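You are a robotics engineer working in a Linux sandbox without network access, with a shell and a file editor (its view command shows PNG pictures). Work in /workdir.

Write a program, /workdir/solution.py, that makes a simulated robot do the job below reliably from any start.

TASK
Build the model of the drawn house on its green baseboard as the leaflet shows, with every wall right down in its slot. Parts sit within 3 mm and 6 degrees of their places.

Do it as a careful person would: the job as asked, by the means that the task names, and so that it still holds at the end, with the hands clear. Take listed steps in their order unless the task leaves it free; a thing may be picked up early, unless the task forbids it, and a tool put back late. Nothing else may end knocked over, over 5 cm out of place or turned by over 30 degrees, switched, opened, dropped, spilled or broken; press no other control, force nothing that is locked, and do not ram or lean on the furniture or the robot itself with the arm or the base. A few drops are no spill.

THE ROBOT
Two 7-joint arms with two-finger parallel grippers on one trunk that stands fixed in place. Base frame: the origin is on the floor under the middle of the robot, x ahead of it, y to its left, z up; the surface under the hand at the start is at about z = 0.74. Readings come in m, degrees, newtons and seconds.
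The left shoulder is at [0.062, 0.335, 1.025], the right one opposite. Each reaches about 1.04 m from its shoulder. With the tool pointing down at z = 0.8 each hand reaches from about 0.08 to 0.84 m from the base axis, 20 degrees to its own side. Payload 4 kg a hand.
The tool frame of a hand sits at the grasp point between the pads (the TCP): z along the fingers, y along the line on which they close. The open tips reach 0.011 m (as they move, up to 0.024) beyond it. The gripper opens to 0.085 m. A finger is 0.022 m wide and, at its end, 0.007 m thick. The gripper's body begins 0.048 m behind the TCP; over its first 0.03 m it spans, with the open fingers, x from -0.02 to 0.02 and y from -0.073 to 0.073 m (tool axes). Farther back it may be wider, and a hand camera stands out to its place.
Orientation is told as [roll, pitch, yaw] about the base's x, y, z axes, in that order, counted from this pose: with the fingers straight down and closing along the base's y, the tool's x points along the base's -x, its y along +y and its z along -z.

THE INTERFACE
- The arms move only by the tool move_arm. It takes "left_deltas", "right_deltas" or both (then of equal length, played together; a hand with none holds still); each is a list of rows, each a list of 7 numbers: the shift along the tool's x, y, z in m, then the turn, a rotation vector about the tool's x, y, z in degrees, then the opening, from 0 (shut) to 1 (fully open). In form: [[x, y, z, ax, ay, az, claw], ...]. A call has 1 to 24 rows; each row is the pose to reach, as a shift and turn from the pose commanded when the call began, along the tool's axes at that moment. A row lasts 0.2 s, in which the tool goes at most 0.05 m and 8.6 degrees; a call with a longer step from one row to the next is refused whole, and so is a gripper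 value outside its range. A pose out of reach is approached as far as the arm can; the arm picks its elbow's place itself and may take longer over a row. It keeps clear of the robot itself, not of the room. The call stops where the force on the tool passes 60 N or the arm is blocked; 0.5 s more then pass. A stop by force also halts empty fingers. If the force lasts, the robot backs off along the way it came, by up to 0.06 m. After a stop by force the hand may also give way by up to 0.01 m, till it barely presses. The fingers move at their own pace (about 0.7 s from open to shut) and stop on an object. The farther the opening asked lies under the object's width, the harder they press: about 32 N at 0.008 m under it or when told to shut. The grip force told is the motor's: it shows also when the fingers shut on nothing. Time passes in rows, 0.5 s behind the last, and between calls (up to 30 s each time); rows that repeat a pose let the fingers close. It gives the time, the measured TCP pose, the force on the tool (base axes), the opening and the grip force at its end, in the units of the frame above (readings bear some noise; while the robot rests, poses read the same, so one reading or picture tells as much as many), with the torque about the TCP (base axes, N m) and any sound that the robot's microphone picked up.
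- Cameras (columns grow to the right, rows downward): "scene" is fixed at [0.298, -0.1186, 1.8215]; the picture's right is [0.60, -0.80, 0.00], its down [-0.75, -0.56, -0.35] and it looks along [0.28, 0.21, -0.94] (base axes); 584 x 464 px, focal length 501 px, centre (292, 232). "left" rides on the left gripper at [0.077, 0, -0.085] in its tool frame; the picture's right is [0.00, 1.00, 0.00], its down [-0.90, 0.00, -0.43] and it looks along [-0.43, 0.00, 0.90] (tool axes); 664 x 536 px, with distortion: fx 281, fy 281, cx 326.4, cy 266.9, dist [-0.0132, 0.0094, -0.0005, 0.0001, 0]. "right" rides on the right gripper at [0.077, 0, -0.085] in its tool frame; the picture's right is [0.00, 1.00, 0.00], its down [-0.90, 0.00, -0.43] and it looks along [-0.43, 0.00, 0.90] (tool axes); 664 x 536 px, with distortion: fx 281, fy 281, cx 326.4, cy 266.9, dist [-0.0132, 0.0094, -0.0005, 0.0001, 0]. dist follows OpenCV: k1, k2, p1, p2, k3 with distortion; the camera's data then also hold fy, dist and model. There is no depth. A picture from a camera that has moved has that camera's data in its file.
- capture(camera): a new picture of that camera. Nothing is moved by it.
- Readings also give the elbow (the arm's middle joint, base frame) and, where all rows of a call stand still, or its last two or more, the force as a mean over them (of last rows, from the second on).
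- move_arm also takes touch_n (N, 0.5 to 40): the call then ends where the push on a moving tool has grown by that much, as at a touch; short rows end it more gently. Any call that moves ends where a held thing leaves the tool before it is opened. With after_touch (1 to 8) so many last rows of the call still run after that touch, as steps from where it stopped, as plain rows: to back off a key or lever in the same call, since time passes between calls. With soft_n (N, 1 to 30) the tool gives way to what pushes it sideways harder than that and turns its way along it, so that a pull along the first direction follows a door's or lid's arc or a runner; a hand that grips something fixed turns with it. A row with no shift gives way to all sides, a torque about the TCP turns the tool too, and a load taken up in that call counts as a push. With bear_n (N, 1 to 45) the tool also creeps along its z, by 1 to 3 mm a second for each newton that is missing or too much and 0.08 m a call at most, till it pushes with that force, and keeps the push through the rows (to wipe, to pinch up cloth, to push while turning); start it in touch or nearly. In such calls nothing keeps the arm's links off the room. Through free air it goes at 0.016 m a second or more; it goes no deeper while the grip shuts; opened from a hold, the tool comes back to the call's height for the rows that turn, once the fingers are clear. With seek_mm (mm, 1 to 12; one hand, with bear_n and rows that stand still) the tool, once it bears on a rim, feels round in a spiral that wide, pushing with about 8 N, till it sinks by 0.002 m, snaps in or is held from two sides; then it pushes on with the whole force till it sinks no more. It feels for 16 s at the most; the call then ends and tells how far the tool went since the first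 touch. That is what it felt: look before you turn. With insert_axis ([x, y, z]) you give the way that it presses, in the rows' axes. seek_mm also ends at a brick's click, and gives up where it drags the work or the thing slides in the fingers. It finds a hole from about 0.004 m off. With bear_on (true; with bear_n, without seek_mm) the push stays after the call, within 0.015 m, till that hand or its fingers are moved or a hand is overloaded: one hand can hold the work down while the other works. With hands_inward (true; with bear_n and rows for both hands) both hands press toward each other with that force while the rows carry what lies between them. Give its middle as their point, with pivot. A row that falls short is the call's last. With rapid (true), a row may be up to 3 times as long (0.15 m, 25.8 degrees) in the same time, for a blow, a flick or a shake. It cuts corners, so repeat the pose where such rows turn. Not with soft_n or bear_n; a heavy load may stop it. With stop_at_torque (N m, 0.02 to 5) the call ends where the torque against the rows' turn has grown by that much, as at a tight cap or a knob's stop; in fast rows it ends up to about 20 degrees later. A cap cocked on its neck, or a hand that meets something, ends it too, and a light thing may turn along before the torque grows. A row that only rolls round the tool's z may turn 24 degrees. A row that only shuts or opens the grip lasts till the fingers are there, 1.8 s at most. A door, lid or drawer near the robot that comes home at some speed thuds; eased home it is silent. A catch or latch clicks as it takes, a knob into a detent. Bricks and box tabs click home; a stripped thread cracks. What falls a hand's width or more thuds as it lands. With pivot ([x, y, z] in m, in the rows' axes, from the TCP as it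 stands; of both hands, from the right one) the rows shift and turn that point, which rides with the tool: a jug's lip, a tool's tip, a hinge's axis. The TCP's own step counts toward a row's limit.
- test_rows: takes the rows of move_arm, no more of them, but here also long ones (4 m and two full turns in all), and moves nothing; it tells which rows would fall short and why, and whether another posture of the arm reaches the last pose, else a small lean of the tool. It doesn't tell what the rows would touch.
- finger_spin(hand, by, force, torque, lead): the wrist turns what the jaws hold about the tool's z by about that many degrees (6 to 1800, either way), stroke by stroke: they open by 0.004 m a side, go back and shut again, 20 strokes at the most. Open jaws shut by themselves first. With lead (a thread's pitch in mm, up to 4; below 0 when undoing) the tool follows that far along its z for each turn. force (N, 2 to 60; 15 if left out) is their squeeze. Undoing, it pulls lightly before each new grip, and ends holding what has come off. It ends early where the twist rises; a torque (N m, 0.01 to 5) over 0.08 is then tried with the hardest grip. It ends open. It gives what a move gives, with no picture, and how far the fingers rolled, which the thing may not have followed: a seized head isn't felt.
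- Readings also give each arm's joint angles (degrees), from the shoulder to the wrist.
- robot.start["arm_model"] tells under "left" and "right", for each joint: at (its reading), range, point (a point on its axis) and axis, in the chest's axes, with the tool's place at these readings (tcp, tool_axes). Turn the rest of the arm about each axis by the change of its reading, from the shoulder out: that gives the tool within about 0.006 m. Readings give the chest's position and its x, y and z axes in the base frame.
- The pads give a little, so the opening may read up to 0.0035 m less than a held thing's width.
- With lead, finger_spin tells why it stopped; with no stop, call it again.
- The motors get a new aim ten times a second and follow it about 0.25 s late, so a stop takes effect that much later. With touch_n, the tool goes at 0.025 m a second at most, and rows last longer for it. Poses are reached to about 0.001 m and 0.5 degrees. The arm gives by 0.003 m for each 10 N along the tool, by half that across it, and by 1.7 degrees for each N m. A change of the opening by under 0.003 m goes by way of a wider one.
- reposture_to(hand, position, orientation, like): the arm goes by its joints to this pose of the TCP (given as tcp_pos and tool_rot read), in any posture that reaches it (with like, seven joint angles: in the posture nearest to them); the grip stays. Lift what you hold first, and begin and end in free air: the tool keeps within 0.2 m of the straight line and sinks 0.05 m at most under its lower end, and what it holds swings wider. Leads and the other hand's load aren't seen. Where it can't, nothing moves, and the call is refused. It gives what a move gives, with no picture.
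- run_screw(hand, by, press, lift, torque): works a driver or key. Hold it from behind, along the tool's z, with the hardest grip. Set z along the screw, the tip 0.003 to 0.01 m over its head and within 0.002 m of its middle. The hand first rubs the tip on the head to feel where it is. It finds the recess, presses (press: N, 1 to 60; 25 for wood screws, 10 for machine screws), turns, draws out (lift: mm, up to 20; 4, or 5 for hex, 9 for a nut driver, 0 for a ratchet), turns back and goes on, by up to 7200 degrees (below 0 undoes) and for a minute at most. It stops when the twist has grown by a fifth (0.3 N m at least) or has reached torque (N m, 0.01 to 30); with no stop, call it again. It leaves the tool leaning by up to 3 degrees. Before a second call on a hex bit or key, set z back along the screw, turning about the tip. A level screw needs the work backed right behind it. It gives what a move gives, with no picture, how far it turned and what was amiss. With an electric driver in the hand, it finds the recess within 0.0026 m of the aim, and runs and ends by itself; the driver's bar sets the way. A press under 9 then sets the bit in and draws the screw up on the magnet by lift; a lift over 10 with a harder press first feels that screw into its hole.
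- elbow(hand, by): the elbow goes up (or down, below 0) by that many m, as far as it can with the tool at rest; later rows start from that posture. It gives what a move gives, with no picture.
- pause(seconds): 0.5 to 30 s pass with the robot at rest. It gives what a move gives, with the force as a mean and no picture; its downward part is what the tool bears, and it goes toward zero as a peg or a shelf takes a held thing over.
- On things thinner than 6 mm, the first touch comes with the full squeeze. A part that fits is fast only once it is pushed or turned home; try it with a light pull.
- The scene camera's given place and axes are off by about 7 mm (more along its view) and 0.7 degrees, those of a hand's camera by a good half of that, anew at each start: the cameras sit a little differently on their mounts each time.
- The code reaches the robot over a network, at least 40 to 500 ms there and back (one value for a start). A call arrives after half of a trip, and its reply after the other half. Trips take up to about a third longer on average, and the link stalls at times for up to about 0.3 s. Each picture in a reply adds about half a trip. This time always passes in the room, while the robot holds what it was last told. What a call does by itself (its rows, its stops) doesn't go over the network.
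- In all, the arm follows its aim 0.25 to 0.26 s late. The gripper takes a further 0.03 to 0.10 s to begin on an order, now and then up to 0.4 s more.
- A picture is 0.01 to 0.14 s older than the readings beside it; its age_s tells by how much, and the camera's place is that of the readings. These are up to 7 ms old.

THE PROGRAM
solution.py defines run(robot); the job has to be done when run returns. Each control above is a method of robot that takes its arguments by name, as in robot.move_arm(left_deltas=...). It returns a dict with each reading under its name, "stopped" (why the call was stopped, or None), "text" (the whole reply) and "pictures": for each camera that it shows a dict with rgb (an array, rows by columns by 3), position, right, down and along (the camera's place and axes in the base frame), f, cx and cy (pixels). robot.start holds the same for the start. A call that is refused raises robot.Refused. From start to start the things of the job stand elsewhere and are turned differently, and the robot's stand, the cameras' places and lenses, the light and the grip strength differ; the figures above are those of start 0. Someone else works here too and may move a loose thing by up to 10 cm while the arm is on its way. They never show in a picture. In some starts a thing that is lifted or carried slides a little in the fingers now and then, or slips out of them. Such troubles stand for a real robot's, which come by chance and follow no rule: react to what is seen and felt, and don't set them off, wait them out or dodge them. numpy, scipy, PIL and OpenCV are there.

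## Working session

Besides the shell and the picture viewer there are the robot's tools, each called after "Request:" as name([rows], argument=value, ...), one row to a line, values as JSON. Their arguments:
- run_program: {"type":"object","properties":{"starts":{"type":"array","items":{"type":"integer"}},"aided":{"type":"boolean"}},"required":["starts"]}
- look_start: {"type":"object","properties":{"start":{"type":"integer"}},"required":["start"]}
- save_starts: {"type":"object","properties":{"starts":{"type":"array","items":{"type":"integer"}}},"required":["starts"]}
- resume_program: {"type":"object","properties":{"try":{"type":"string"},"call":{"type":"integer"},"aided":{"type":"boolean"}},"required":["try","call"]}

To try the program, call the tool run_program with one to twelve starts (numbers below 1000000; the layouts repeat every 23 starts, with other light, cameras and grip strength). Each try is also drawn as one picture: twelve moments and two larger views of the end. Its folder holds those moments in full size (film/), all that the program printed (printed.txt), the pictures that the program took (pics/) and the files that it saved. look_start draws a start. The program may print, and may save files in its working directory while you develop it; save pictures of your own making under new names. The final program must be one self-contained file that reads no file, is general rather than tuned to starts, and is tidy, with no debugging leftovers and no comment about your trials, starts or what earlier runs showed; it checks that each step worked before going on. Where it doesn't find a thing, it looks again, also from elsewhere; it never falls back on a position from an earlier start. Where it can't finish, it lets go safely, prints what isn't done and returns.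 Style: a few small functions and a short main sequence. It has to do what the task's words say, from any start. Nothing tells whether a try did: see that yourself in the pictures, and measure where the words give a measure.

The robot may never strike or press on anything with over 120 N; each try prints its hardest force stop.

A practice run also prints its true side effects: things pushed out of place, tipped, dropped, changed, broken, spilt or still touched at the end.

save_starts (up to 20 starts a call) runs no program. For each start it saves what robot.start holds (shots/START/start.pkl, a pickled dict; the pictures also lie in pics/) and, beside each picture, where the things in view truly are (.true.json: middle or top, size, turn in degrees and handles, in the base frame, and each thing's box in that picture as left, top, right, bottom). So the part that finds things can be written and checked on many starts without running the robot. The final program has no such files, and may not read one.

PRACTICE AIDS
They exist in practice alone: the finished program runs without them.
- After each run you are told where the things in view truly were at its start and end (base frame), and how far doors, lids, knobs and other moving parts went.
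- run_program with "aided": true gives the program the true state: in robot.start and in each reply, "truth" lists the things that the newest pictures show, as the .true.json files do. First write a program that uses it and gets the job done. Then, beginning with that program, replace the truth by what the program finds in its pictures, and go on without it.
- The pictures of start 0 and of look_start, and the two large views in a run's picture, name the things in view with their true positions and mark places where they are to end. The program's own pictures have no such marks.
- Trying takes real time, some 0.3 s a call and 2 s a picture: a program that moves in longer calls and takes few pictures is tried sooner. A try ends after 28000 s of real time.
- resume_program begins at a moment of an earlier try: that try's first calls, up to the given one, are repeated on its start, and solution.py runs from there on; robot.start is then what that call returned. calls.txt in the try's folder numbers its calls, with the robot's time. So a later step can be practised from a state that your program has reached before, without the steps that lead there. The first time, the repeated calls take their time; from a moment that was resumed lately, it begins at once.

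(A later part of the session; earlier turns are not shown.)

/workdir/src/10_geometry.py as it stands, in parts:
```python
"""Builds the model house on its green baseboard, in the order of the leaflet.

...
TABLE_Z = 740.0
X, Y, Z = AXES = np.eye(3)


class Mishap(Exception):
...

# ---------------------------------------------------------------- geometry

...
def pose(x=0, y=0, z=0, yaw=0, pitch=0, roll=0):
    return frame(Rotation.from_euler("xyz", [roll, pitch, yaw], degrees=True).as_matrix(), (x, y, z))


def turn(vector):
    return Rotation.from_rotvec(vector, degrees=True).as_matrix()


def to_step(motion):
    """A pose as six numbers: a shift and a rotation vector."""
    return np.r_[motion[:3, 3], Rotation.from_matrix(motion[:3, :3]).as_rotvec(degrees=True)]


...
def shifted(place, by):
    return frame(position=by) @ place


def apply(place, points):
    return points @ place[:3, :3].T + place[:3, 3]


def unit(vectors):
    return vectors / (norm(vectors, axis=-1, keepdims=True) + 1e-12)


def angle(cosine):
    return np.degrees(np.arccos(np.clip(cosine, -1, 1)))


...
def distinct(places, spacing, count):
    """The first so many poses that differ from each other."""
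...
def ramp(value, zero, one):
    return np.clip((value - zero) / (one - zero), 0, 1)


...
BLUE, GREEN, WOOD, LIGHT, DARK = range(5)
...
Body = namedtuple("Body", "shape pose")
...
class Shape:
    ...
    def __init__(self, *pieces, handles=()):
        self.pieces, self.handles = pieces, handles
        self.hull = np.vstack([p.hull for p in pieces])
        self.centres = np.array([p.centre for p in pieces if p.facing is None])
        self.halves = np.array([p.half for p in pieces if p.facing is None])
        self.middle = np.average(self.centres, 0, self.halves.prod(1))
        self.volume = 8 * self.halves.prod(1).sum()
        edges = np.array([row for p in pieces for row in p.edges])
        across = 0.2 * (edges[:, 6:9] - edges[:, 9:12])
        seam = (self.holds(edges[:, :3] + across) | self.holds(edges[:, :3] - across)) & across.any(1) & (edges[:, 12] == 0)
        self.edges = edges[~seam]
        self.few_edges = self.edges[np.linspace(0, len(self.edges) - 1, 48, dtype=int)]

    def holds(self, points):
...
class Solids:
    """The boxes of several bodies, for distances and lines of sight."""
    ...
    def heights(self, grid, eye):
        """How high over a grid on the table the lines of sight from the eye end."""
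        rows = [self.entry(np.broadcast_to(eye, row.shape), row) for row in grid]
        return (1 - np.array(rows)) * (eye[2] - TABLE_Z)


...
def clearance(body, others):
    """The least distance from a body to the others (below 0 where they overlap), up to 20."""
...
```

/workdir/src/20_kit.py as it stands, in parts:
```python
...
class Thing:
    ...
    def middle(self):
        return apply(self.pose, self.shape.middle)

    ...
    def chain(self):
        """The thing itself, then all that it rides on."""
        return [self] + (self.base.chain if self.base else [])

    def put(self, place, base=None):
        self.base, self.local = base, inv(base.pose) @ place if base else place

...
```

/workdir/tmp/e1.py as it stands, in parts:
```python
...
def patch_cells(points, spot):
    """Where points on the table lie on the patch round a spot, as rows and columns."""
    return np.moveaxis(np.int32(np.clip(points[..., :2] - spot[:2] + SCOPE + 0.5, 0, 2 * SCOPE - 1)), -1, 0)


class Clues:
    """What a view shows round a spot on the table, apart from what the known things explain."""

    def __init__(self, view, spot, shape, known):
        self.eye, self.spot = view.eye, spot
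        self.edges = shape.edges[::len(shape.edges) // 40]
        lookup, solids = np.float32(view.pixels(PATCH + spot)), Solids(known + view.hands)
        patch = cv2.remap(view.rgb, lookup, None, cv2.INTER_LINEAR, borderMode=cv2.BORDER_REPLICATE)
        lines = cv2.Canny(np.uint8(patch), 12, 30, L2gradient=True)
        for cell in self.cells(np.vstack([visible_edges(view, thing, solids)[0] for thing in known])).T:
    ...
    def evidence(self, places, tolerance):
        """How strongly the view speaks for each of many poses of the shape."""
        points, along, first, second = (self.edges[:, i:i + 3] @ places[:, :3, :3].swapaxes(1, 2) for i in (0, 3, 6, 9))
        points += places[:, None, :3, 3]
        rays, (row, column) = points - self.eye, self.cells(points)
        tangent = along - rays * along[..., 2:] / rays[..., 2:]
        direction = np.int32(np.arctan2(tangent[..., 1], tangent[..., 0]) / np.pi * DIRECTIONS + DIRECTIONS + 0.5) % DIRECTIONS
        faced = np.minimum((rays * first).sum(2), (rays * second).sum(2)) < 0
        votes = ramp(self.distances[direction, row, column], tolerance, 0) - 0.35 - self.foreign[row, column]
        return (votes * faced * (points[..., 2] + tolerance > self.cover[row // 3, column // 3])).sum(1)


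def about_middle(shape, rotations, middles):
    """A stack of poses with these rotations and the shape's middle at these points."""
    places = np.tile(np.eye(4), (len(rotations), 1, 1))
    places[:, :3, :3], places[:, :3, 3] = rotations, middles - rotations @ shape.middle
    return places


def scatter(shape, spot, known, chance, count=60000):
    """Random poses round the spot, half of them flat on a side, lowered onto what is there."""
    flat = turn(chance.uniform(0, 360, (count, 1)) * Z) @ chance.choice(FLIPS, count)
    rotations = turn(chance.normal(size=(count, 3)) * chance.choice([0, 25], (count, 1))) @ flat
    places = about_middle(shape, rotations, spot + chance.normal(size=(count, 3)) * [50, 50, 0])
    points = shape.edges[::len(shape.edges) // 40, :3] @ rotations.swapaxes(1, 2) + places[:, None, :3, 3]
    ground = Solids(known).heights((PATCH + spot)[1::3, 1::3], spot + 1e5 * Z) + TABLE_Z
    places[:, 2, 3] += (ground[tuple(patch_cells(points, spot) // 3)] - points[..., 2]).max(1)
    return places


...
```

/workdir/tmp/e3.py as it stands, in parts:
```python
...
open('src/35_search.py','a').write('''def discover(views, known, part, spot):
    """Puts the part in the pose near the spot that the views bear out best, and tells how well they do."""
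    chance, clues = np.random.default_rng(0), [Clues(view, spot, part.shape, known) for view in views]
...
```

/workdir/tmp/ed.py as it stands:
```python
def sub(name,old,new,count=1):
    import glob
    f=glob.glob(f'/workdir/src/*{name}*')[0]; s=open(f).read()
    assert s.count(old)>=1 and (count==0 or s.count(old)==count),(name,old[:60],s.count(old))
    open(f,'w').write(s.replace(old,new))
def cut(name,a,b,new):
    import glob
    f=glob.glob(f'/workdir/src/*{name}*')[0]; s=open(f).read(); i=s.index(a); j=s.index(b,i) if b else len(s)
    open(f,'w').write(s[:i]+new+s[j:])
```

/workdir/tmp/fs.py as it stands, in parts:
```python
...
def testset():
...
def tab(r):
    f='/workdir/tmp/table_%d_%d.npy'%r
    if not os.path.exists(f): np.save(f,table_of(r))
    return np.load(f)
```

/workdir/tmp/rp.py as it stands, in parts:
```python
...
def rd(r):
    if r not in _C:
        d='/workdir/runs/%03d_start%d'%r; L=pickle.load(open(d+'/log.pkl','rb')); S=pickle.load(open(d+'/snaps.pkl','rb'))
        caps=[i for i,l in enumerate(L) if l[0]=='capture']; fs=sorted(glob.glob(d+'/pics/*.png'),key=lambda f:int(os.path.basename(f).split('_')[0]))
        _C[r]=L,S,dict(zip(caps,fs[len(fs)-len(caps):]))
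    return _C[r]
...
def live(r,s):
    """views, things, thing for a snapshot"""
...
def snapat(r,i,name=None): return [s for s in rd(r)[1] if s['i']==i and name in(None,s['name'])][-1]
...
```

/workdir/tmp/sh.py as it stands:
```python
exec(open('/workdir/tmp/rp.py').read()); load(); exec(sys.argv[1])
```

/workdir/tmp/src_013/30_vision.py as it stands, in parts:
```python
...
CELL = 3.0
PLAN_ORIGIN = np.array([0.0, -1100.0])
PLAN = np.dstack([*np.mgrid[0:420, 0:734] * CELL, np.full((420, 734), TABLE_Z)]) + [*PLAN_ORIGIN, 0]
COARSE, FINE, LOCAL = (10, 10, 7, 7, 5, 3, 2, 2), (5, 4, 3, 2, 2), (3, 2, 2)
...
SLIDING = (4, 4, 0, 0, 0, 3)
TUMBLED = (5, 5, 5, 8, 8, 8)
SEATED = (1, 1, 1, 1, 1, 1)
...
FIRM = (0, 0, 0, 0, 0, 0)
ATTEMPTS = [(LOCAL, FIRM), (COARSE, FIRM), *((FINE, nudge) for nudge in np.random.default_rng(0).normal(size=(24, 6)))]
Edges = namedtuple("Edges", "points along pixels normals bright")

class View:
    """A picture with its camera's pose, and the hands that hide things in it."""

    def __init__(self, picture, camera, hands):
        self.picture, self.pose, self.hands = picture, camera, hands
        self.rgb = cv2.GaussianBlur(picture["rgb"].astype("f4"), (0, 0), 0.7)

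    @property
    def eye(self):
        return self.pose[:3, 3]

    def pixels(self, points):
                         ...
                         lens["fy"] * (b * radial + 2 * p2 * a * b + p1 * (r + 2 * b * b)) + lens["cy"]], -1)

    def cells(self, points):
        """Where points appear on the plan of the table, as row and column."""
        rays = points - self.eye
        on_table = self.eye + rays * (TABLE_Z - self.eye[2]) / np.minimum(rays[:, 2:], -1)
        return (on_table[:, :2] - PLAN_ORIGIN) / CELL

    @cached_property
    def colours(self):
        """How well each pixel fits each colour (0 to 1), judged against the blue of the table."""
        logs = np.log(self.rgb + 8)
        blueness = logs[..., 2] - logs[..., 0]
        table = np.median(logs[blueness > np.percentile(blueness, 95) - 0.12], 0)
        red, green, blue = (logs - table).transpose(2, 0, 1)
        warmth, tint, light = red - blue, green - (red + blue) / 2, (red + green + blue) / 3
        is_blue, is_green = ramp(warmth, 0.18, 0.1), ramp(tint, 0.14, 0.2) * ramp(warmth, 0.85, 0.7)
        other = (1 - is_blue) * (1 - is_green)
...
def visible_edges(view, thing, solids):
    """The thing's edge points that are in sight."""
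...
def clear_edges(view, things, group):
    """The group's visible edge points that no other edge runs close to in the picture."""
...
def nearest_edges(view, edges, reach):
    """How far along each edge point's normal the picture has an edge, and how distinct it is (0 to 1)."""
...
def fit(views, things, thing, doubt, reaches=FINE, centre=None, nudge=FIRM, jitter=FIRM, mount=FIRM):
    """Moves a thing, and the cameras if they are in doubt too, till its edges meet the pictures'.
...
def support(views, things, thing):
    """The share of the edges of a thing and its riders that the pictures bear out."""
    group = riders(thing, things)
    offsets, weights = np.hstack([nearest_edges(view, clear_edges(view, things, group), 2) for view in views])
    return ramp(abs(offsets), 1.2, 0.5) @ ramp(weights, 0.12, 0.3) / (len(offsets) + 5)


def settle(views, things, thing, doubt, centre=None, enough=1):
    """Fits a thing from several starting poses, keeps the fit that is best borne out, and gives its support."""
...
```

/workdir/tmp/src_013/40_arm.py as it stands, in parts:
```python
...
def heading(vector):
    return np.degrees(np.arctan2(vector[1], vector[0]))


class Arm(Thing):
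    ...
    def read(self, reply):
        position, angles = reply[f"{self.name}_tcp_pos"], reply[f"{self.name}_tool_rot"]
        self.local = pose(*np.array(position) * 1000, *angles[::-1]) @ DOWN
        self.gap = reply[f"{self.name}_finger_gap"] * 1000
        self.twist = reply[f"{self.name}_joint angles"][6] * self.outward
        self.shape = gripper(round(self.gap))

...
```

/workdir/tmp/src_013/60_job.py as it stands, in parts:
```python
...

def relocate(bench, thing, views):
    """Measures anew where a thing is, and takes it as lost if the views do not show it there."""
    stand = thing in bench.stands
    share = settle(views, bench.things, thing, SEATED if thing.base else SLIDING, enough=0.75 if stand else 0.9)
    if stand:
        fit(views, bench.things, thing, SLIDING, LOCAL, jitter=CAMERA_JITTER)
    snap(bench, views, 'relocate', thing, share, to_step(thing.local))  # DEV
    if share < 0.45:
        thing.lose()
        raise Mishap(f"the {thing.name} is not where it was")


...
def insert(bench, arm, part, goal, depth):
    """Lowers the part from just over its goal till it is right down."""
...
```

View /workdir/tmp/a.png

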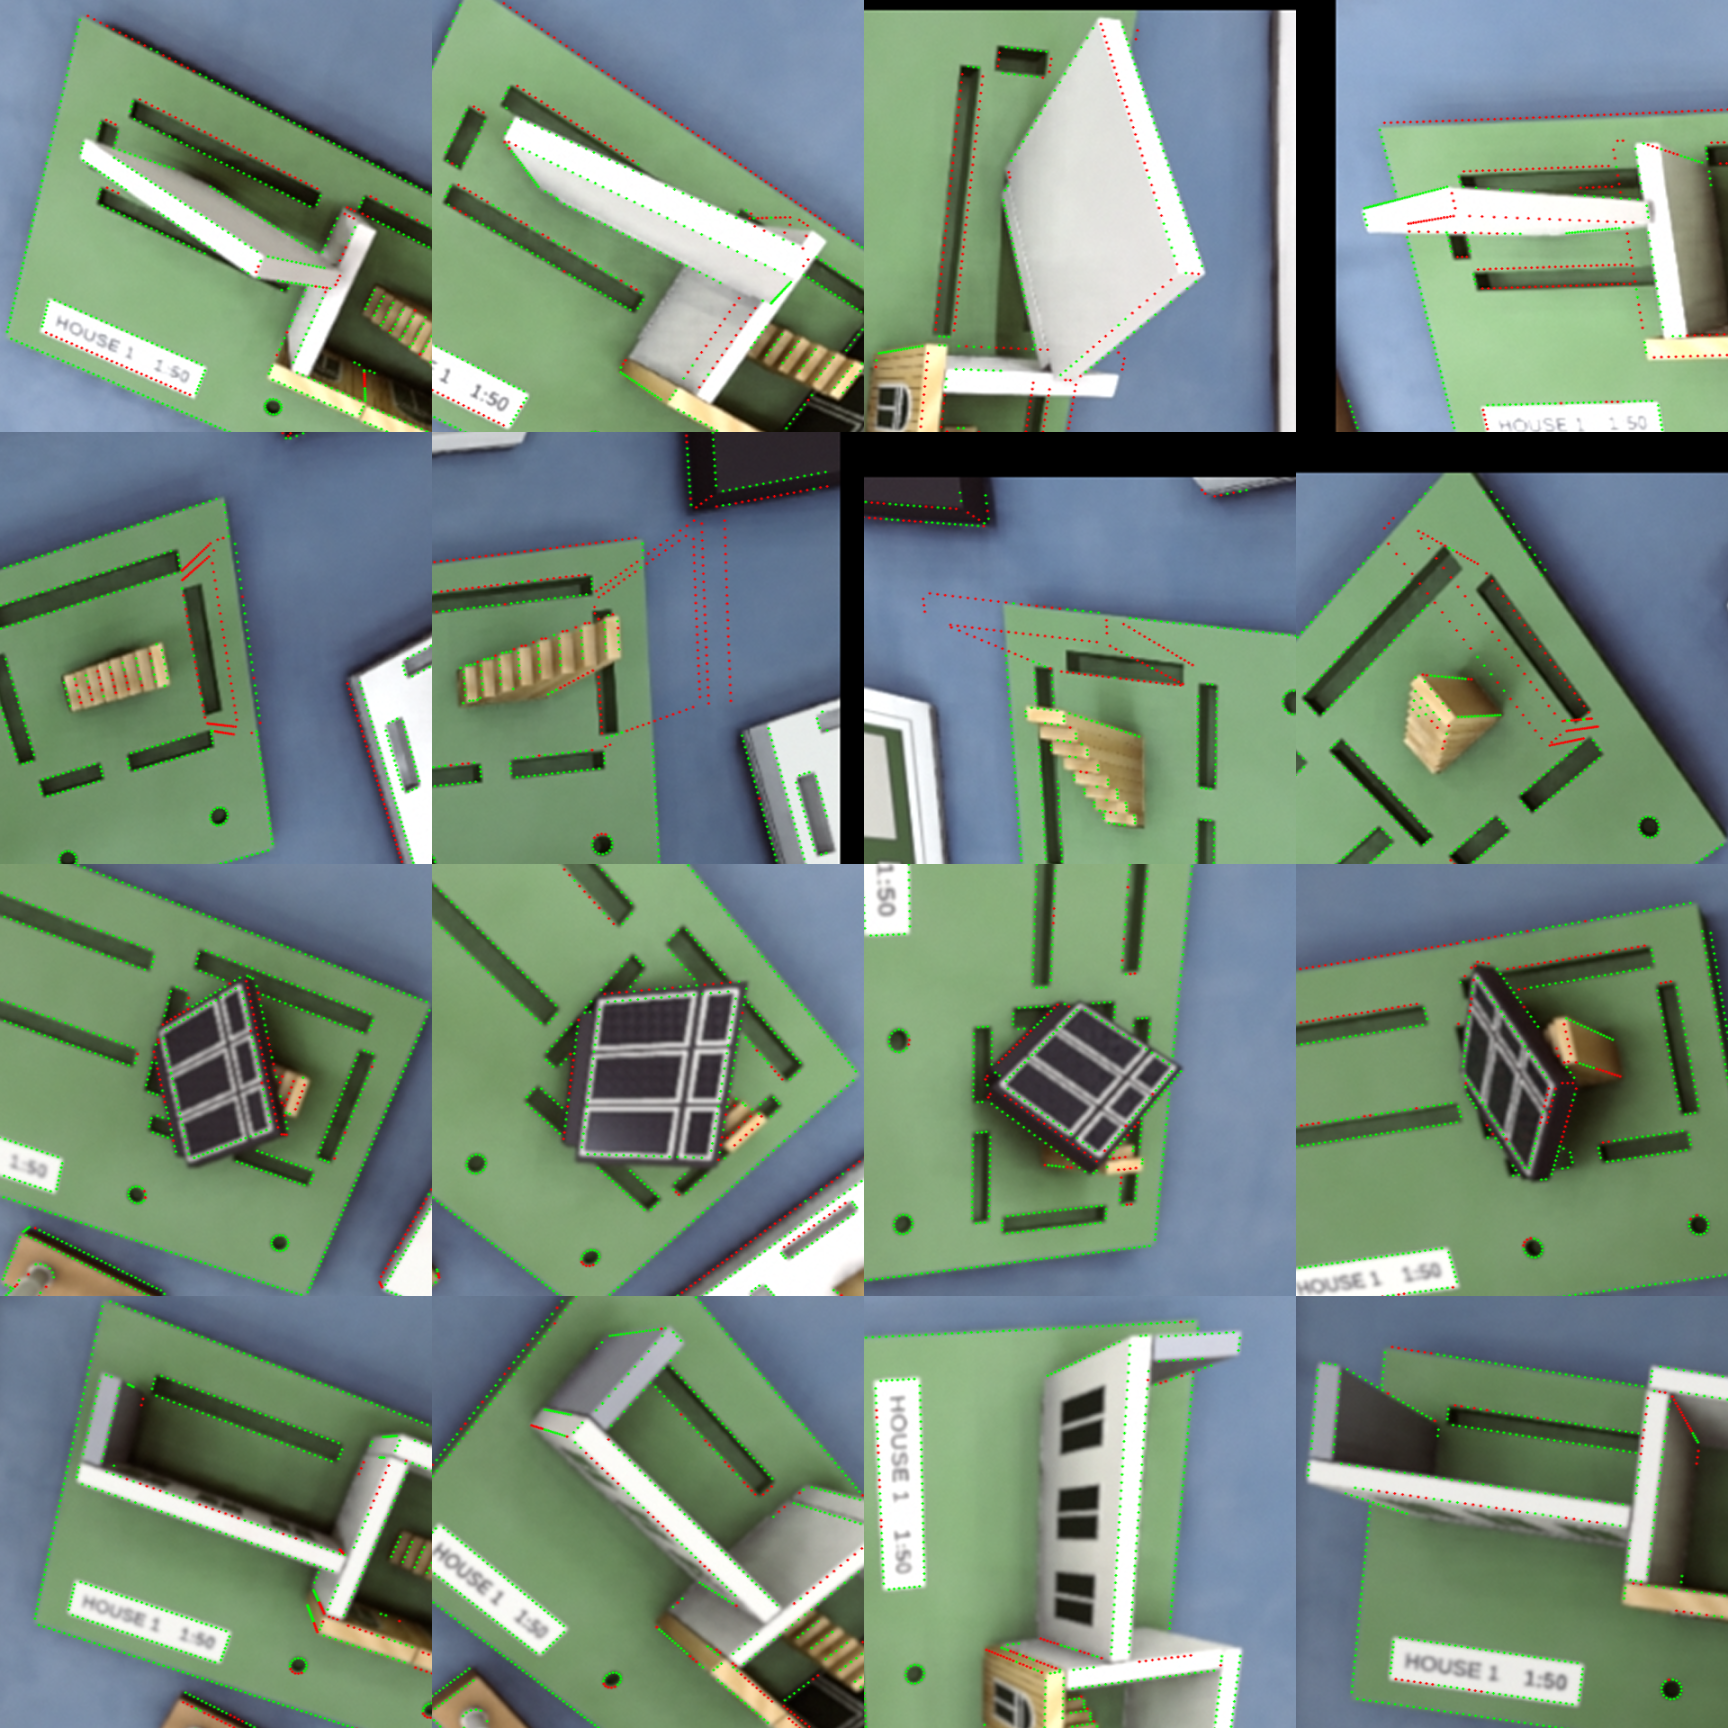

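```bash
cd /workdir && cat > src/35_search.py <<'E'
# ---------------------------------------------------------------- finding a part that has fallen

SCOPE, DIRECTIONS, BROOD = 300, 12, 20
PATCH = np.dstack([*np.mgrid[-SCOPE:SCOPE, -SCOPE:SCOPE], np.zeros((2 * SCOPE, 2 * SCOPE))])
FLIPS = Rotation.create_group("O").as_matrix()


def patch_cells(points, spot):
    """Where points on the table lie on the patch round a spot, as rows and columns."""
    return np.moveaxis(np.int32(np.clip(points[..., :2] - spot[:2] + SCOPE + 0.5, 0, 2 * SCOPE - 1)), -1, 0)


class Clues:
    """What a view shows round a spot on the table, apart from what the known things explain."""

    def __init__(self, view, spot, shape, known):
        self.view, self.spot, self.edges = view, spot, shape.few_edges
        lookup, solids = np.float32(view.pixels(PATCH + spot)), Solids(known + view.hands)
        patch = cv2.remap(view.rgb, lookup, None, cv2.INTER_LINEAR, borderMode=cv2.BORDER_REPLICATE)
        lines = cv2.Canny(np.uint8(patch), 12, 30, L2gradient=True)
        explained = np.vstack([visible_edges(view, thing, solids)[0] for thing in known])
        for cell in patch_cells(view.onto_table(explained), spot).T:
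            cv2.circle(lines, cell[::-1], 2, 0, -1)
        slopes = np.angle(((np.gradient(patch, axis=1) - 1j * np.gradient(patch, axis=0)) ** 2).sum(2))
        layers = [lines * (np.cos(slopes - 2 * np.pi * i / DIRECTIONS) > 0.82) for i in range(DIRECTIONS)]
        self.distances = np.array([cv2.distanceTransform(~layer, cv2.DIST_L2, 3) for layer in layers])
        fits = view.colours[[LIGHT, DARK] + [WOOD] * any(piece.colour != LIGHT for piece in shape.pieces)].sum(0)
        self.foreign = 1 - cv2.dilate(cv2.remap(ramp(fits, 0, 1), lookup, None, cv2.INTER_LINEAR), np.ones((11, 11)))
        self.cover = solids.heights((PATCH + spot)[1::3, 1::3], view.eye)
        self.cover[((lookup < 0) | (lookup > view.rgb.shape[1::-1])).any(2)[1::3, 1::3]] = np.inf

    def evidence(self, places, tolerance):
        """How strongly the view speaks for each of many poses of the shape."""
        points, along, first, second = (self.edges[:, i:i + 3] @ places[:, :3, :3].swapaxes(1, 2) for i in (0, 3, 6, 9))
        points += places[:, None, :3, 3]
        if self.edges[:, 12].any():
            points += self.edges[:, 12:13] * unit(np.cross(along, self.view.eye - points))
        rays, (row, column) = points - self.view.eye, patch_cells(self.view.onto_table(points), self.spot)
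        slope = heading((along - rays * along[..., 2:] / rays[..., 2:]).transpose(2, 0, 1))
        distance = self.distances[np.int32((slope / 180 + 1) * DIRECTIONS + 0.5) % DIRECTIONS, row, column]
        faced = np.minimum((rays * first).sum(2), (rays * second).sum(2)) < 0
        shown = faced & (points[..., 2] + tolerance > self.cover[row // 3, column // 3])
        return (shown * (ramp(distance, tolerance, 0) - 0.35 - self.foreign[row, column])).mean(1)


def about_middle(shape, rotations, middles):
    """A stack of poses with these rotations and the shape's middle at these points."""
    places = np.tile(np.eye(4), (len(rotations), 1, 1))
    places[:, :3, :3], places[:, :3, 3] = rotations, middles - rotations @ shape.middle
    return places


def scatter(shape, spot, known, chance, count=60000):
    """Random poses round the spot, half of them flat on a side, lowered onto what is there."""
    flat = turn(chance.uniform(0, 360, (count, 1)) * Z) @ chance.choice(FLIPS, count)
    rotations = turn(chance.normal(size=(count, 3)) * chance.choice([0, 25], (count, 1))) @ flat
    places = about_middle(shape, rotations, spot + chance.normal(size=(count, 3)) * [55, 55, 0])
    points = shape.few_edges[::2, :3] @ rotations.swapaxes(1, 2) + places[:, None, :3, 3]
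    ground = Solids(known).heights((PATCH + spot)[1::3, 1::3], spot + 1e5 * Z)
    places[:, 2, 3] += (ground[tuple(patch_cells(points, spot) // 3)] - points[..., 2]).max(1)
    return places


def climb(clues, shape, places, table, chance):
    """Lets poses over the table climb towards the evidence in ever finer steps, and gives the best distinct ones."""
    broods = places[:, None]
    for kept, tolerance in ((2000, 10), (1000, 8), (500, 6), (300, 5), (200, 4), (100, 3), (100, 3)):
        scores = [sum(clue.evidence(np.vstack(some), tolerance) for clue in clues) for some in np.split(broods, 20)]
        scores = np.reshape(scores, broods.shape[:2]) - (table[plan_cells(apply(broods, shape.middle))] == 0)
        best = broods[np.arange(len(broods)), scores.argmax(1)][np.argsort(-scores.max(1))[:kept]]
        parents, spread = best.repeat(BROOD, 0), np.tile(np.linspace(0, tolerance / 2, BROOD), kept)
        shifts, turns = chance.normal(0, spread[:, None], (2, len(parents), 3))
        broods = about_middle(shape, turn(1.5 * turns) @ parents[:, :3, :3], apply(parents, shape.middle) + shifts)
        broods = broods.reshape(kept, BROOD, 4, 4)
    return distinct(best, 10, 10)


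def discover(views, known, table, part, spot):
    """Puts the part in the pose near the spot that the views bear out best, and tells how well they do."""
    chance, clues = np.random.default_rng(0), [Clues(view, spot, part.shape, known) for view in views]

    def judged(place):
        part.put(place)
        fit(views, known + [part], part, TUMBLED)
        evidence = sum(clue.evidence(part.pose[None], 3)[0] for clue in clues)
        return evidence * support(views, known + [part], part), part.pose

    places = [part.last_seen, *climb(clues, part.shape, scatter(part.shape, spot, known, chance), table, chance)]
    _, best = max(map(judged, places), key=lambda found: found[0])
    flips = about_middle(part.shape, best[:3, :3] @ FLIPS, apply(best, part.shape.middle))
    merit, best = max(map(judged, flips), key=lambda found: found[0])
    part.put(max(best @ inv(part.places[0]) @ part.places, key=lambda twin: twin[2, 1]))
    return merit


E
python - <<'E'
import sys; sys.path.insert(0,'tmp')
from ed import *
sub('geometry','''    return points @ place[:3, :3].T + place[:3, 3]
''','''    return points @ place[..., :3, :3].swapaxes(-1, -2) + place[..., :3, 3]
''')
sub('geometry','''        """How high over a grid on the table the lines of sight from the eye end."""''','''        """At what height the lines of sight from the eye to a grid on the table end."""''')
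sub('geometry','''        return (1 - np.array(rows)) * (eye[2] - TABLE_Z)''','''        return eye[2] + np.array(rows) * (TABLE_Z - eye[2])''')
cut('vision','    def cells(self, points):','    @cached_property\n    def colours','''    def onto_table(self, points):
        """Where the lines of sight through the points meet the table."""
        rays = points - self.eye
        return self.eye + rays * (TABLE_Z - self.eye[2]) / np.minimum(rays[..., 2:], -1)

    def cells(self, points):
        """Where points appear on the plan of the table, as row and column."""
        return (self.onto_table(points)[:, :2] - PLAN_ORIGIN) / CELL

''')
sub('vision','''class View:
''','''def plan_cells(points):
    """The rows and the columns of the plan of the table that lie under the points."""
    cells = np.clip((points[..., :2] - PLAN_ORIGIN) / CELL, 0, np.array(PLAN.shape[:2]) - 1)
    return tuple(np.moveaxis(np.int32(cells), -1, 0))


class View:
''')
E
cat > tmp/fe.py <<'E'
exec(open('/workdir/tmp/fs.py').read())
import resource
def margin(r): return cv2.distanceTransform(cv2.morphologyEx(np.uint8(tab(r)), cv2.MORPH_CLOSE, np.ones((5, 5))), cv2.DIST_L2, 5)*CELL
def evaluate(sel):
    out=[]
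    for r,i,name,P,spot in sel:
        views,things,t=live(r,snapat(r,i,name)); known=[x for x in things if x is not t]; t.last_seen=pose(*spot+120*Z); t0=time.time()
        m=discover(views,known,margin(r),t,spot); true=apply(P,t.shape.middle)
        print(r[1],i,name[:14],'off',round(norm((true-spot)[:2])),'merit %.2f'%m,'err %.1f'%norm(t.middle-true),'%.0f°'%angle(t.pose[:3,2]@P[:3,2]),'%.0fs'%(time.time()-t0),flush=True)
    print('MB',resource.getrusage(0).ru_maxrss//1024)
E
python tmp/sh.py "
exec(open('tmp/fs.py').read()); T=testset()
P=live((13,59),snapat((13,59),92))[2].pose
T=[(r,i,n,P if r==(13,59) and i<160 else p,s) for r,i,n,p,s in T]
pickle.dump(T,open('tmp/fallen_set.pkl','wb'))
"
for k in 0 1; do OMP_NUM_THREADS=1 python tmp/sh.py "
exec(open('tmp/fe.py').read()); evaluate(testset()[$k::2])" > tmp/fe$k.txt 2>&1 & done; wait; sort -k1,1n -k2,2n tmp/fe0.txt tmp/fe1.txt
```

```text
MB 603
MB 614
23 435 long upper wal off 79 merit 0.87 err 0.8 5° 6s
28 226 wing back wall off 60 merit 1.22 err 0.0 0° 7s
31 111 short plain wa off 109 merit 0.75 err 0.0 0° 6s
43 130 arched door wa off 46 merit 0.60 err 0.0 0° 6s
48 145 arched window  off 19 merit 0.68 err 0.1 0° 6s
48 153 arched window  off 0 merit 0.56 err 0.0 0° 6s
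48 202 long plain wal off 60 merit 0.77 err 0.5 0° 6s
48 211 long plain wal off 0 merit 0.95 err 0.0 0° 6s
48 272 wing window wa off 16 merit 0.47 err 1.0 1° 6s
48 280 wing window wa off 1 merit 0.47 err 0.0 0° 6s
48 365 wing back wall off 68 merit 0.72 err 0.5 1° 6s
48 373 wing back wall off 0 merit 0.64 err 0.0 0° 6s
48 457 left column off 46 merit 0.87 err 0.3 0° 7s
48 465 left column off 0 merit 0.73 err 0.2 0° 7s
49 68 staircase off 53 merit 0.49 err 0.6 0° 5s
49 76 staircase off 0 merit 0.49 err 0.0 0° 5s
49 137 short plain wa off 4 merit 0.84 err 0.3 0° 6s
49 145 short plain wa off 0 merit 0.81 err 0.0 0° 6s
49 249 wing end wall off 43 merit 0.92 err 0.6 0° 6s
49 257 wing end wall off 1 merit 0.73 err 0.0 0° 6s
49 318 wing back wall off 64 merit 0.74 err 0.5 2° 6s
49 326 wing back wall off 0 merit 0.98 err 0.0 0° 6s
54 133 arched door wa off 14 merit 0.57 err 1.0 1° 6s
54 142 arched door wa off 1 merit 0.60 err 0.0 0° 6s
54 204 long plain wal off 45 merit 0.13 err 144.6 148° 6s
54 212 long plain wal off 163 merit 0.15 err 173.5 144° 6s
54 220 long plain wal off 129 merit 0.17 err 182.1 148° 6s
54 229 long plain wal off 106 merit 0.71 err 0.8 0° 6s
54 237 long plain wal off 206 merit 0.10 err 200.9 121° 6s
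54 246 long plain wal off 117 merit 0.02 err 214.1 60° 5s
54 254 long plain wal off 149 merit 0.07 err 7.4 166° 5s
54 262 long plain wal off 180 merit 0.09 err 61.4 113° 5s
54 270 long plain wal off 194 merit 0.11 err 291.3 82° 6s
54 278 long plain wal off 188 merit 0.13 err 151.4 44° 6s
54 288 long plain wal off 206 merit 0.17 err 207.1 33° 6s
54 296 long plain wal off 312 merit 0.03 err 156.1 44° 6s
54 304 long plain wal off 354 merit 0.07 err 193.6 55° 6s
54 312 long plain wal off 343 merit 0.16 err 220.6 33° 6s
54 320 long plain wal off 282 merit 0.12 err 230.5 53° 6s
54 328 long plain wal off 243 merit 0.12 err 203.3 51° 6s
54 336 long plain wal off 181 merit 0.15 err 222.1 28° 6s
54 345 long plain wal off 70 merit 0.64 err 0.6 0° 6s
54 353 long plain wal off 0 merit 0.66 err 0.0 0° 6s
54 413 wing window wa off 12 merit 0.59 err 0.3 0° 6s
54 421 wing window wa off 0 merit 0.77 err 0.0 0° 6s
54 463 wing back wall off 12 merit 0.97 err 0.1 0° 6s
54 471 wing back wall off 0 merit 1.14 err 0.0 0° 6s
54 557 wing deck off 11 merit 0.65 err 0.5 0° 6s
54 565 wing deck off 0 merit 0.71 err 0.0 0° 6s
54 630 low glazed wal off 175 merit 0.08 err 195.1 82° 6s
54 638 low glazed wal off 1 merit 0.69 err 0.0 0° 6s
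57 64 staircase off 4 merit 1.22 err 0.3 0° 6s
57 72 staircase off 0 merit 1.18 err 0.0 0° 6s
57 195 long plain wal off 77 merit 0.92 err 0.6 1° 6s
57 203 long plain wal off 1 merit 0.76 err 0.0 0° 6s
59 92 tall glazed wa off 131 merit 0.28 err 0.0 0° 6s
59 100 tall glazed wa off 274 merit 0.12 err 276.5 111° 6s
59 108 tall glazed wa off 228 merit 0.04 err 321.3 17° 6s
59 116 tall glazed wa off 148 merit 0.38 err 0.4 0° 6s
59 124 tall glazed wa off 48 merit 0.44 err 0.2 0° 6s
59 132 tall glazed wa off 0 merit 0.49 err 0.0 0° 6s
59 178 tall glazed wa off 58 merit 0.50 err 0.0 0° 6s
59 186 tall glazed wa off 0 merit 0.43 err 0.0 0° 6s
59 251 arched door wa off 147 merit 0.80 err 0.5 2° 6s
59 260 arched door wa off 0 merit 0.73 err 0.0 0° 6s
59 404 wing back wall off 26 merit 0.93 err 0.4 1° 6s
59 412 wing back wall off 0 merit 0.76 err 0.0 0° 6s
60 66 staircase off 26 merit 0.74 err 0.3 0° 6s
60 74 staircase off 0 merit 0.77 err 0.0 0° 6s
61 84 tall glazed wa off 16 merit 0.30 err 0.3 0° 6s
61 92 tall glazed wa off 138 merit 0.02 err 200.7 103° 6s
61 100 tall glazed wa off 134 merit 0.29 err 0.2 0° 6s
61 109 tall glazed wa off 140 merit 0.05 err 3.5 30° 6s
61 118 tall glazed wa off 152 merit 0.20 err 0.6 2° 6s
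61 126 tall glazed wa off 162 merit 0.05 err 8.3 1° 6s
61 134 tall glazed wa off 166 merit 0.03 err 32.6 58° 6s
61 142 tall glazed wa off 161 merit 0.24 err 0.4 0° 6s
61 150 tall glazed wa off 150 merit 0.10 err 258.5 132° 6s
61 160 tall glazed wa off 16 merit 0.33 err 0.3 0° 6s
61 168 tall glazed wa off 0 merit 0.34 err 0.0 0° 6s
61 251 arched window  off 36 merit 0.84 err 0.2 0° 6s
61 259 arched window  off 0 merit 0.88 err 0.0 0° 6s
61 325 long plain wal off 61 merit 0.68 err 0.3 0° 6s
61 333 long plain wal off 0 merit 0.78 err 0.0 0° 6s
61 394 wing window wa off 62 merit 0.42 err 0.8 1° 6s
61 403 wing window wa off 1 merit 0.37 err 0.0 0° 6s
61 484 right column off 100 merit 0.83 err 0.6 1° 6s
61 492 right column off 174 merit 0.51 err 1.8 0° 7s
61 500 right column off 228 merit 0.16 err 244.2 103° 7s
61 509 right column off 250 merit 0.08 err 243.3 105° 6s
61 518 right column off 235 merit 0.04 err 236.4 138° 6s
61 527 right column off 187 merit 0.28 err 3.1 3° 6s
61 536 right column off 114 merit 0.75 err 0.5 0° 6s
61 544 right column off 51 merit 0.75 err 0.4 0° 6s
61 552 right column off 98 merit 0.69 err 1.0 1° 7s
```

```bash
cd /workdir && python - <<'E'
import sys; sys.path.insert(0,'tmp')
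from ed import *
sub('geometry','''        self.few_edges = self.edges[np.linspace(0, len(self.edges) - 1, 48, dtype=int)]
''','''        plain = self.edges[self.edges[:, 13] == 0]
        self.few_edges = plain[np.linspace(0, len(plain) - 1, 48, dtype=int)]
''')
cut('search','def scatter(','def climb(','''def scatter(shape, spot, ground, count=8000):
    """Random poses round the spot, some of them flat on a side, lowered onto the ground."""
    flat = turn(CHANCE.uniform(0, 360, (count, 1)) * Z) @ CHANCE.choice(FLIPS, count)
    rotations = turn(CHANCE.normal(size=(count, 3)) * CHANCE.choice([0, 15, 30], (count, 1))) @ flat
    places = about_middle(shape, rotations, spot + CHANCE.normal(size=(count, 3)) * [55, 55, 0])
    points = shape.few_edges[:, :3] @ rotations.swapaxes(1, 2) + places[:, None, :3, 3]
    places[:, 2, 3] += np.percentile(ground[tuple(patch_cells(points, spot) // 3)] - points[..., 2], 95, axis=1)
    return places


''')
sub('search','FLIPS = Rotation.create_group("O").as_matrix()\n','FLIPS = Rotation.create_group("O").as_matrix()\n')
sub('vision','''ATTEMPTS = [(LOCAL, FIRM), (COARSE, FIRM), *((FINE, nudge) for nudge in np.random.default_rng(0).normal(size=(24, 6)))]''','''ATTEMPTS = [(LOCAL, FIRM), (COARSE, FIRM), *((FINE, nudge) for nudge in CHANCE.normal(size=(24, 6)))]''')
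sub('geometry','X, Y, Z = AXES = np.eye(3)\n','X, Y, Z = AXES = np.eye(3)\nCHANCE = np.random.default_rng(0)\n')
sub('search','places, table, chance):','places, table):')
sub('search','chance.normal(0','CHANCE.normal(0')
sub('search','''    chance, clues = np.random.default_rng(0), [Clues(view, spot, part.shape, known) for view in views]
''','''    clues = [Clues(view, spot, part.shape, known) for view in views]
    ground = Solids(known).heights((PATCH + spot)[1::3, 1::3], spot + 1e5 * Z)
''')
sub('search','''    places = [part.last_seen, *climb(clues, part.shape, scatter(part.shape, spot, known, chance), table, chance)]
    _, best = max(map(judged, places), key=lambda found: found[0])
''','''    places = climb(clues, part.shape, np.vstack([scatter(part.shape, spot, ground) for _ in range(20)]), table)
    _, best = max(map(judged, [part.last_seen, *places]), key=lambda found: found[0])
''')
sub('search','((2000, 10), (1000, 8), (500, 6)','((4000, 10), (2000, 8), (800, 6)')
E
for k in 0 1; do OMP_NUM_THREADS=1 python tmp/sh.py "
exec(open('tmp/fe.py').read()); T=[t for t in testset() if 35<norm((t[3][:3,3]-t[4])[:2])<200 and (t[0][1] in(54,59,61) or t[0][0]==12)]; evaluate(T[$k::2])" > tmp/fe$k.txt 2>&1 & done; wait; sort -k1,1n -k2,2n tmp/fe0.txt tmp/fe1.txt
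```

```text
MB 577
MB 585
23 435 long upper wal off 79 merit 0.88 err 0.8 5° 12s
28 226 wing back wall off 60 merit 1.22 err 0.0 0° 12s
31 111 short plain wa off 109 merit 0.75 err 0.0 0° 11s
43 130 arched door wa off 46 merit 0.60 err 0.0 0° 11s
54 212 long plain wal off 163 merit 0.16 err 175.2 145° 11s
54 220 long plain wal off 129 merit 0.17 err 203.2 37° 12s
54 229 long plain wal off 106 merit 0.17 err 182.8 140° 11s
54 246 long plain wal off 117 merit 0.63 err 0.5 0° 12s
54 254 long plain wal off 149 merit 0.07 err 22.0 61° 11s
54 262 long plain wal off 180 merit 0.14 err 57.3 108° 11s
54 270 long plain wal off 194 merit 0.11 err 282.3 88° 11s
54 278 long plain wal off 188 merit 0.16 err 156.2 142° 11s
54 336 long plain wal off 181 merit 0.11 err 233.6 61° 12s
54 345 long plain wal off 70 merit 0.64 err 0.7 0° 11s
54 630 low glazed wal off 175 merit 0.59 err 0.8 0° 12s
59 92 tall glazed wa off 131 merit 0.36 err 0.0 0° 11s
59 116 tall glazed wa off 148 merit 0.34 err 0.4 0° 11s
59 124 tall glazed wa off 48 merit 0.36 err 0.3 0° 11s
59 178 tall glazed wa off 58 merit 0.69 err 0.0 0° 11s
59 251 arched door wa off 147 merit 0.80 err 0.5 2° 10s
61 92 tall glazed wa off 138 merit 0.14 err 260.2 70° 11s
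61 100 tall glazed wa off 134 merit 0.39 err 0.2 0° 11s
61 109 tall glazed wa off 140 merit 0.04 err 4.5 176° 11s
61 118 tall glazed wa off 152 merit 0.08 err 18.7 85° 10s
61 126 tall glazed wa off 162 merit 0.18 err 5.1 5° 10s
61 134 tall glazed wa off 166 merit 0.08 err 5.0 178° 10s
61 142 tall glazed wa off 161 merit 0.04 err 224.4 48° 10s
61 150 tall glazed wa off 150 merit 0.15 err 258.2 114° 10s
61 325 long plain wal off 61 merit 0.68 err 0.3 0° 10s
61 394 wing window wa off 62 merit 0.43 err 0.8 1° 11s
61 484 right column off 100 merit 0.81 err 0.6 1° 12s
61 527 right column off 187 merit 0.39 err 1.8 6° 13s
61 536 right column off 114 merit 0.75 err 0.5 0° 13s
61 544 right column off 51 merit 0.65 err 0.5 1° 12s
61 552 right column off 98 merit 0.70 err 1.0 1° 12s
```

```bash
cd /workdir && cat > tmp/fv.py <<'E'
exec(open('/workdir/tmp/fe.py').read())
def variant(cross,base):
    s=open('/workdir/src/35_search.py').read()
    s=s.replace("distance = self.distances[np.int32((slope / 180 + 1) * DIRECTIONS + 0.5) % DIRECTIONS, row, column]",
      "distance, across = (self.distances[np.int32((slope / 180 + k) * DIRECTIONS + 0.5) % DIRECTIONS, row, column] for k in (1,1.5))")
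    s=s.replace("- 0.35 -",f"- {cross}*ramp(across,tolerance,0) - {base} -")
    exec(s,globals())
HARD=[t for t in testset() if (t[0][1],t[1]) in [(54,204),(54,212),(54,220),(54,229),(54,246),(54,254),(54,630),(59,92),(59,116),(61,84),(61,92),(61,100),(61,109),(61,118),(61,126),(61,394),(61,403),(49,68),(48,272),(61,492),(61,484),(54,237),(54,288),(61,500)]]
E
(OMP_NUM_THREADS=1 python tmp/sh.py "
exec(open('tmp/fv.py').read()); variant(.5,.25); evaluate(HARD)" > tmp/fe0.txt 2>&1 &
OMP_NUM_THREADS=1 python tmp/sh.py "
exec(open('tmp/fv.py').read()); variant(.8,.2); evaluate(HARD)" > tmp/fe1.txt 2>&1 & wait); paste tmp/fe0.txt <(sed 's/.*merit/merit/' tmp/fe1.txt)
```

```text
48 272 wing window wa off 16 merit 0.62 err 1.0 1° 12s	merit 0.69 err 1.0 1° 12s
49 68 staircase off 53 merit 0.59 err 0.6 0° 12s	merit 0.62 err 0.6 0° 12s
54 204 long plain wal off 45 merit 1.01 err 0.2 0° 12s	merit 1.12 err 0.2 0° 12s
54 212 long plain wal off 163 merit 0.20 err 166.5 36° 12s	merit 0.26 err 173.5 145° 12s
54 220 long plain wal off 129 merit 0.23 err 182.5 148° 11s	merit 0.16 err 167.8 49° 11s
54 229 long plain wal off 106 merit 0.86 err 0.8 0° 11s	merit 0.94 err 0.8 0° 11s
54 237 long plain wal off 206 merit 0.14 err 201.2 32° 10s	merit 0.26 err 209.9 60° 11s
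54 246 long plain wal off 117 merit 0.78 err 0.5 0° 11s	merit 0.85 err 0.5 0° 11s
54 254 long plain wal off 149 merit 0.07 err 56.4 69° 11s	merit 0.11 err 38.6 122° 11s
54 288 long plain wal off 206 merit 0.24 err 206.5 147° 11s	merit 0.23 err 195.6 33° 12s
54 630 low glazed wal off 175 merit 0.74 err 0.8 0° 12s	merit 0.81 err 0.7 0° 11s
59 92 tall glazed wa off 131 merit 0.56 err 0.0 0° 11s	merit 0.65 err 0.0 0° 11s
59 116 tall glazed wa off 148 merit 0.53 err 0.4 0° 11s	merit 0.60 err 0.4 0° 11s
61 84 tall glazed wa off 16 merit 0.55 err 0.3 0° 11s	merit 0.63 err 0.3 0° 12s
61 92 tall glazed wa off 138 merit 0.13 err 242.6 127° 11s	merit 0.27 err 2.4 11° 12s
61 100 tall glazed wa off 134 merit 0.57 err 0.2 0° 11s	merit 0.66 err 0.2 0° 11s
61 109 tall glazed wa off 140 merit 0.38 err 0.5 0° 11s	merit 0.44 err 0.5 1° 11s
61 118 tall glazed wa off 152 merit 0.08 err 32.4 121° 10s	merit 0.45 err 0.6 2° 11s
61 126 tall glazed wa off 162 merit 0.30 err 0.8 1° 10s	merit 0.34 err 0.8 1° 11s
61 394 wing window wa off 62 merit 0.58 err 0.8 1° 11s	merit 0.67 err 0.8 1° 12s
61 403 wing window wa off 1 merit 0.52 err 0.0 0° 12s	merit 0.59 err 0.0 0° 12s
61 484 right column off 100 merit 1.02 err 0.5 0° 14s	merit 1.10 err 0.3 0° 14s
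61 492 right column off 174 merit 0.74 err 1.8 0° 15s	merit 0.86 err 1.6 1° 16s
61 500 right column off 228 merit 0.19 err 215.1 77° 16s	merit 0.21 err 263.3 103° 16s
MB 606	MB 602
```

```bash
cd /workdir && python - <<'E'
import sys; sys.path.insert(0,'tmp')
from ed import *
cut('search','        slope = heading(','def about_middle','''        slope = heading((along - rays * along[..., 2:] / rays[..., 2:]).transpose(2, 0, 1))
        layers = np.int32(np.round(np.array([slope, slope + 90]) / 180 * DIRECTIONS)) % DIRECTIONS
        match, clutter = ramp(self.distances[layers, row, column], tolerance, 0)
        faced = np.minimum((rays * first).sum(2), (rays * second).sum(2)) < 0
        shown = faced & (points[..., 2] + tolerance > self.cover[row // 3, column // 3])
        return (shown * (match - 0.8 * clutter - 0.2 - self.foreign[row, column])).mean(1)


''')
E
cat > tmp/rv.py <<'E'
exec(open('/workdir/tmp/fe.py').read())
def own(views,things,t):
    o,w=np.hstack([nearest_edges(v,clear_edges(v,things,[t]),2) for v in views]); return len(o),ramp(abs(o),1.2,.5)@ramp(w,.12,.3)/(len(o)+5)
for r,i,name,P,spot in [t for t in testset() if norm((apply(t[3],live(t[0],snapat(t[0],t[1],t[2]))[2].shape.middle)-t[4])[:2])<2][int(sys.argv[2])::2]:
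    views,things,t=live(r,snapat(r,i,name)); line=''
    for o in things:
        if o is t or clearance(Body(o.shape,o.pose),[t])>=20 and norm(o.middle-t.middle)>170: continue
        n,s0=own(views,things,o); p=o.pose
        settle(views,things,o,SEATED if o.base else SLIDING,enough=0.75 if not o.base else .6); n,s1=own(views,things,o); d=to_step(inv(p)@o.pose)
        if s1<.6 or s0<.5 or norm(d)>2 or n<50: line+=f" | {''.join(x[0] for x in o.name.split())} n{n} {s0:.2f}>{s1:.2f} {norm(d[:3]):.1f}mm {norm(d[3:]):.1f}°"
    print(r[1],i,name,line,flush=True)
E
for k in 0 1; do OMP_NUM_THREADS=1 python tmp/sh.py "exec(open('tmp/rv.py').read())" $k > tmp/fe$k.txt 2>&1 & done; wait; sort -k1,1n -k2,2n tmp/fe0.txt tmp/fe1.txt
```

```text
48 153 arched window wall  | tgw n58 0.45>0.62 0.8mm 0.5°
48 211 long plain wall 
48 280 wing window wall  | lgw n398 0.61>0.71 1.6mm 1.4°
48 373 wing back wall  | lgw n306 0.02>0.08 4.5mm 1.4°
48 465 left column  | tgw n216 0.50>0.69 1.0mm 0.8° | lpw n8 0.57>0.62 0.2mm 0.1°
49 76 staircase 
49 145 short plain wall 
49 257 wing end wall 
49 326 wing back wall 
54 142 arched door wall 
54 353 long plain wall  | spw n179 0.45>0.49 0.1mm 0.5°
54 421 wing window wall  | lgw n146 0.28>0.62 1.2mm 0.2°
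54 471 wing back wall 
54 565 wing deck  | s n24 0.73>0.79 0.3mm 0.2° | spw n11 0.65>0.63 0.1mm 0.1° | adw n124 0.33>0.61 3.3mm 0.8° | lpw n158 0.52>0.59 0.7mm 0.4°
54 638 low glazed wall  | s n0 0.00>0.00 0.0mm 0.0° | tgw n162 0.36>0.67 0.8mm 0.6° | adw n63 0.14>0.90 1.1mm 0.8° | rc n51 0.40>0.86 1.1mm 0.3°
57 72 staircase 
57 203 long plain wall 
59 132 tall glazed wall  | lc n107 0.13>0.28 2.6mm 1.1° | rc n131 0.20>0.28 1.0mm 0.3°
59 186 tall glazed wall 
59 260 arched door wall 
59 412 wing back wall  | wew n119 0.05>0.09 0.3mm 0.2° | lgw n342 0.48>0.77 2.7mm 2.0°
60 74 staircase 
61 168 tall glazed wall  | s n88 0.38>0.81 0.8mm 0.9°
61 259 arched window wall 
61 333 long plain wall 
61 403 wing window wall 
```

```bash
cd /workdir && cat > tmp/rv2.py <<'E'
def own(views,things,t):
    o,w=np.hstack([nearest_edges(v,clear_edges(v,things,[t]),2) for v in views]); return len(o),ramp(abs(o),1.2,.5)@ramp(w,.12,.3)/(len(o)+5)
N=0
for r in ([(12,s) for s in (24,25,26,30,32,33,35,39,23)]+[(13,54),(13,48),(13,61)])[int(sys.argv[2])::2]:
    for S in rd(r)[1]:
        if S['what']!='relocate' or len(S['views'])!=2 or S['name']=='baseboard': continue
        views,things,t=live(r,S); line=''
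        for o in things:
            if o is t or o.base is None or o.chain[-1].name!='baseboard': continue
            covered=clearance(Body(o.shape,shifted(o.pose,9*Z)),[x for x in things if x.middle[2]>o.middle[2]+15])<-1
            if covered: continue
            n,s0=own(views,things,o); p=o.pose; N+=n>=40
            if n<40 or s0>.6: continue
            fit(views,things,o,SEATED,LOCAL); s1=support(views,things,o); o.put(p,o.base)
            s2=settle(views,things,o,(1,1,1,4,3,1),o.pose,enough=.7); d=to_step(inv(p)@o.pose)
            if s2<.55 or not o.in_place: line+=f" | {''.join(x[0] for x in o.name.split())} n{n} {s0:.2f}>{s1:.2f}>{s2:.2f} {norm(d[:3]):.1f}mm {norm(d[3:]):.1f}° {'' if o.in_place else 'OUT'}"
            o.put(p,o.base)
        if line: print(r[1],S['i'],''.join(x[0] for x in t.name.split()),line,flush=True)
print('checks',N)
E
for k in 0 1; do OMP_NUM_THREADS=1 python tmp/sh.py "exec(open('tmp/rv2.py').read())" $k > tmp/fe$k.txt 2>&1 & done; wait; sort -k1,1n -k2,2n tmp/fe0.txt tmp/fe1.txt
```

```text
checks 439
checks 454
33 306 rc  | tgw n109 0.55>0.57>0.77 5.1mm 5.1° OUT
48 123 adw  | tgw n189 0.51>0.52>0.53 0.1mm 0.3° 
61 229 adw  | tgw n189 0.50>0.53>0.55 0.4mm 0.4° 
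```

```bash
cd /workdir && python tmp/sh.py "
ims=[]
for r,i,name,last in (((12,33),306,'tall glazed wall','right column'),((13,54),353,'short plain wall',None)):
    S=snapat(r,i,last); views,things,t=live(r,S); o=[x for x in things if x.name==name][0]
    if not last: settle(views,things,things[0],SLIDING,enough=.75)
    views=views[:1]+views[-1:]
    for v in views: ims.append(draw(v,things,o.middle,80))
    p=o.pose; s0=support(views,things,o); s=settle(views,things,o,(1,1,1,4,3,1),o.pose,enough=.7); print(s0,s,to_step(inv(p)@o.pose))
    for v in views: ims.append(draw(v,things,o.middle,80))
sheet(ims,4,.9,'/workdir/tmp/a.png')
"
```

```text
0.546428236259624 0.7689840482579361 [0.   5.05 0.46 5.06 0.81 0.38]
0.44791605913552496 0.8393478627643726 [-0.17  0.68  0.73  8.85 -0.21  0.05]
```

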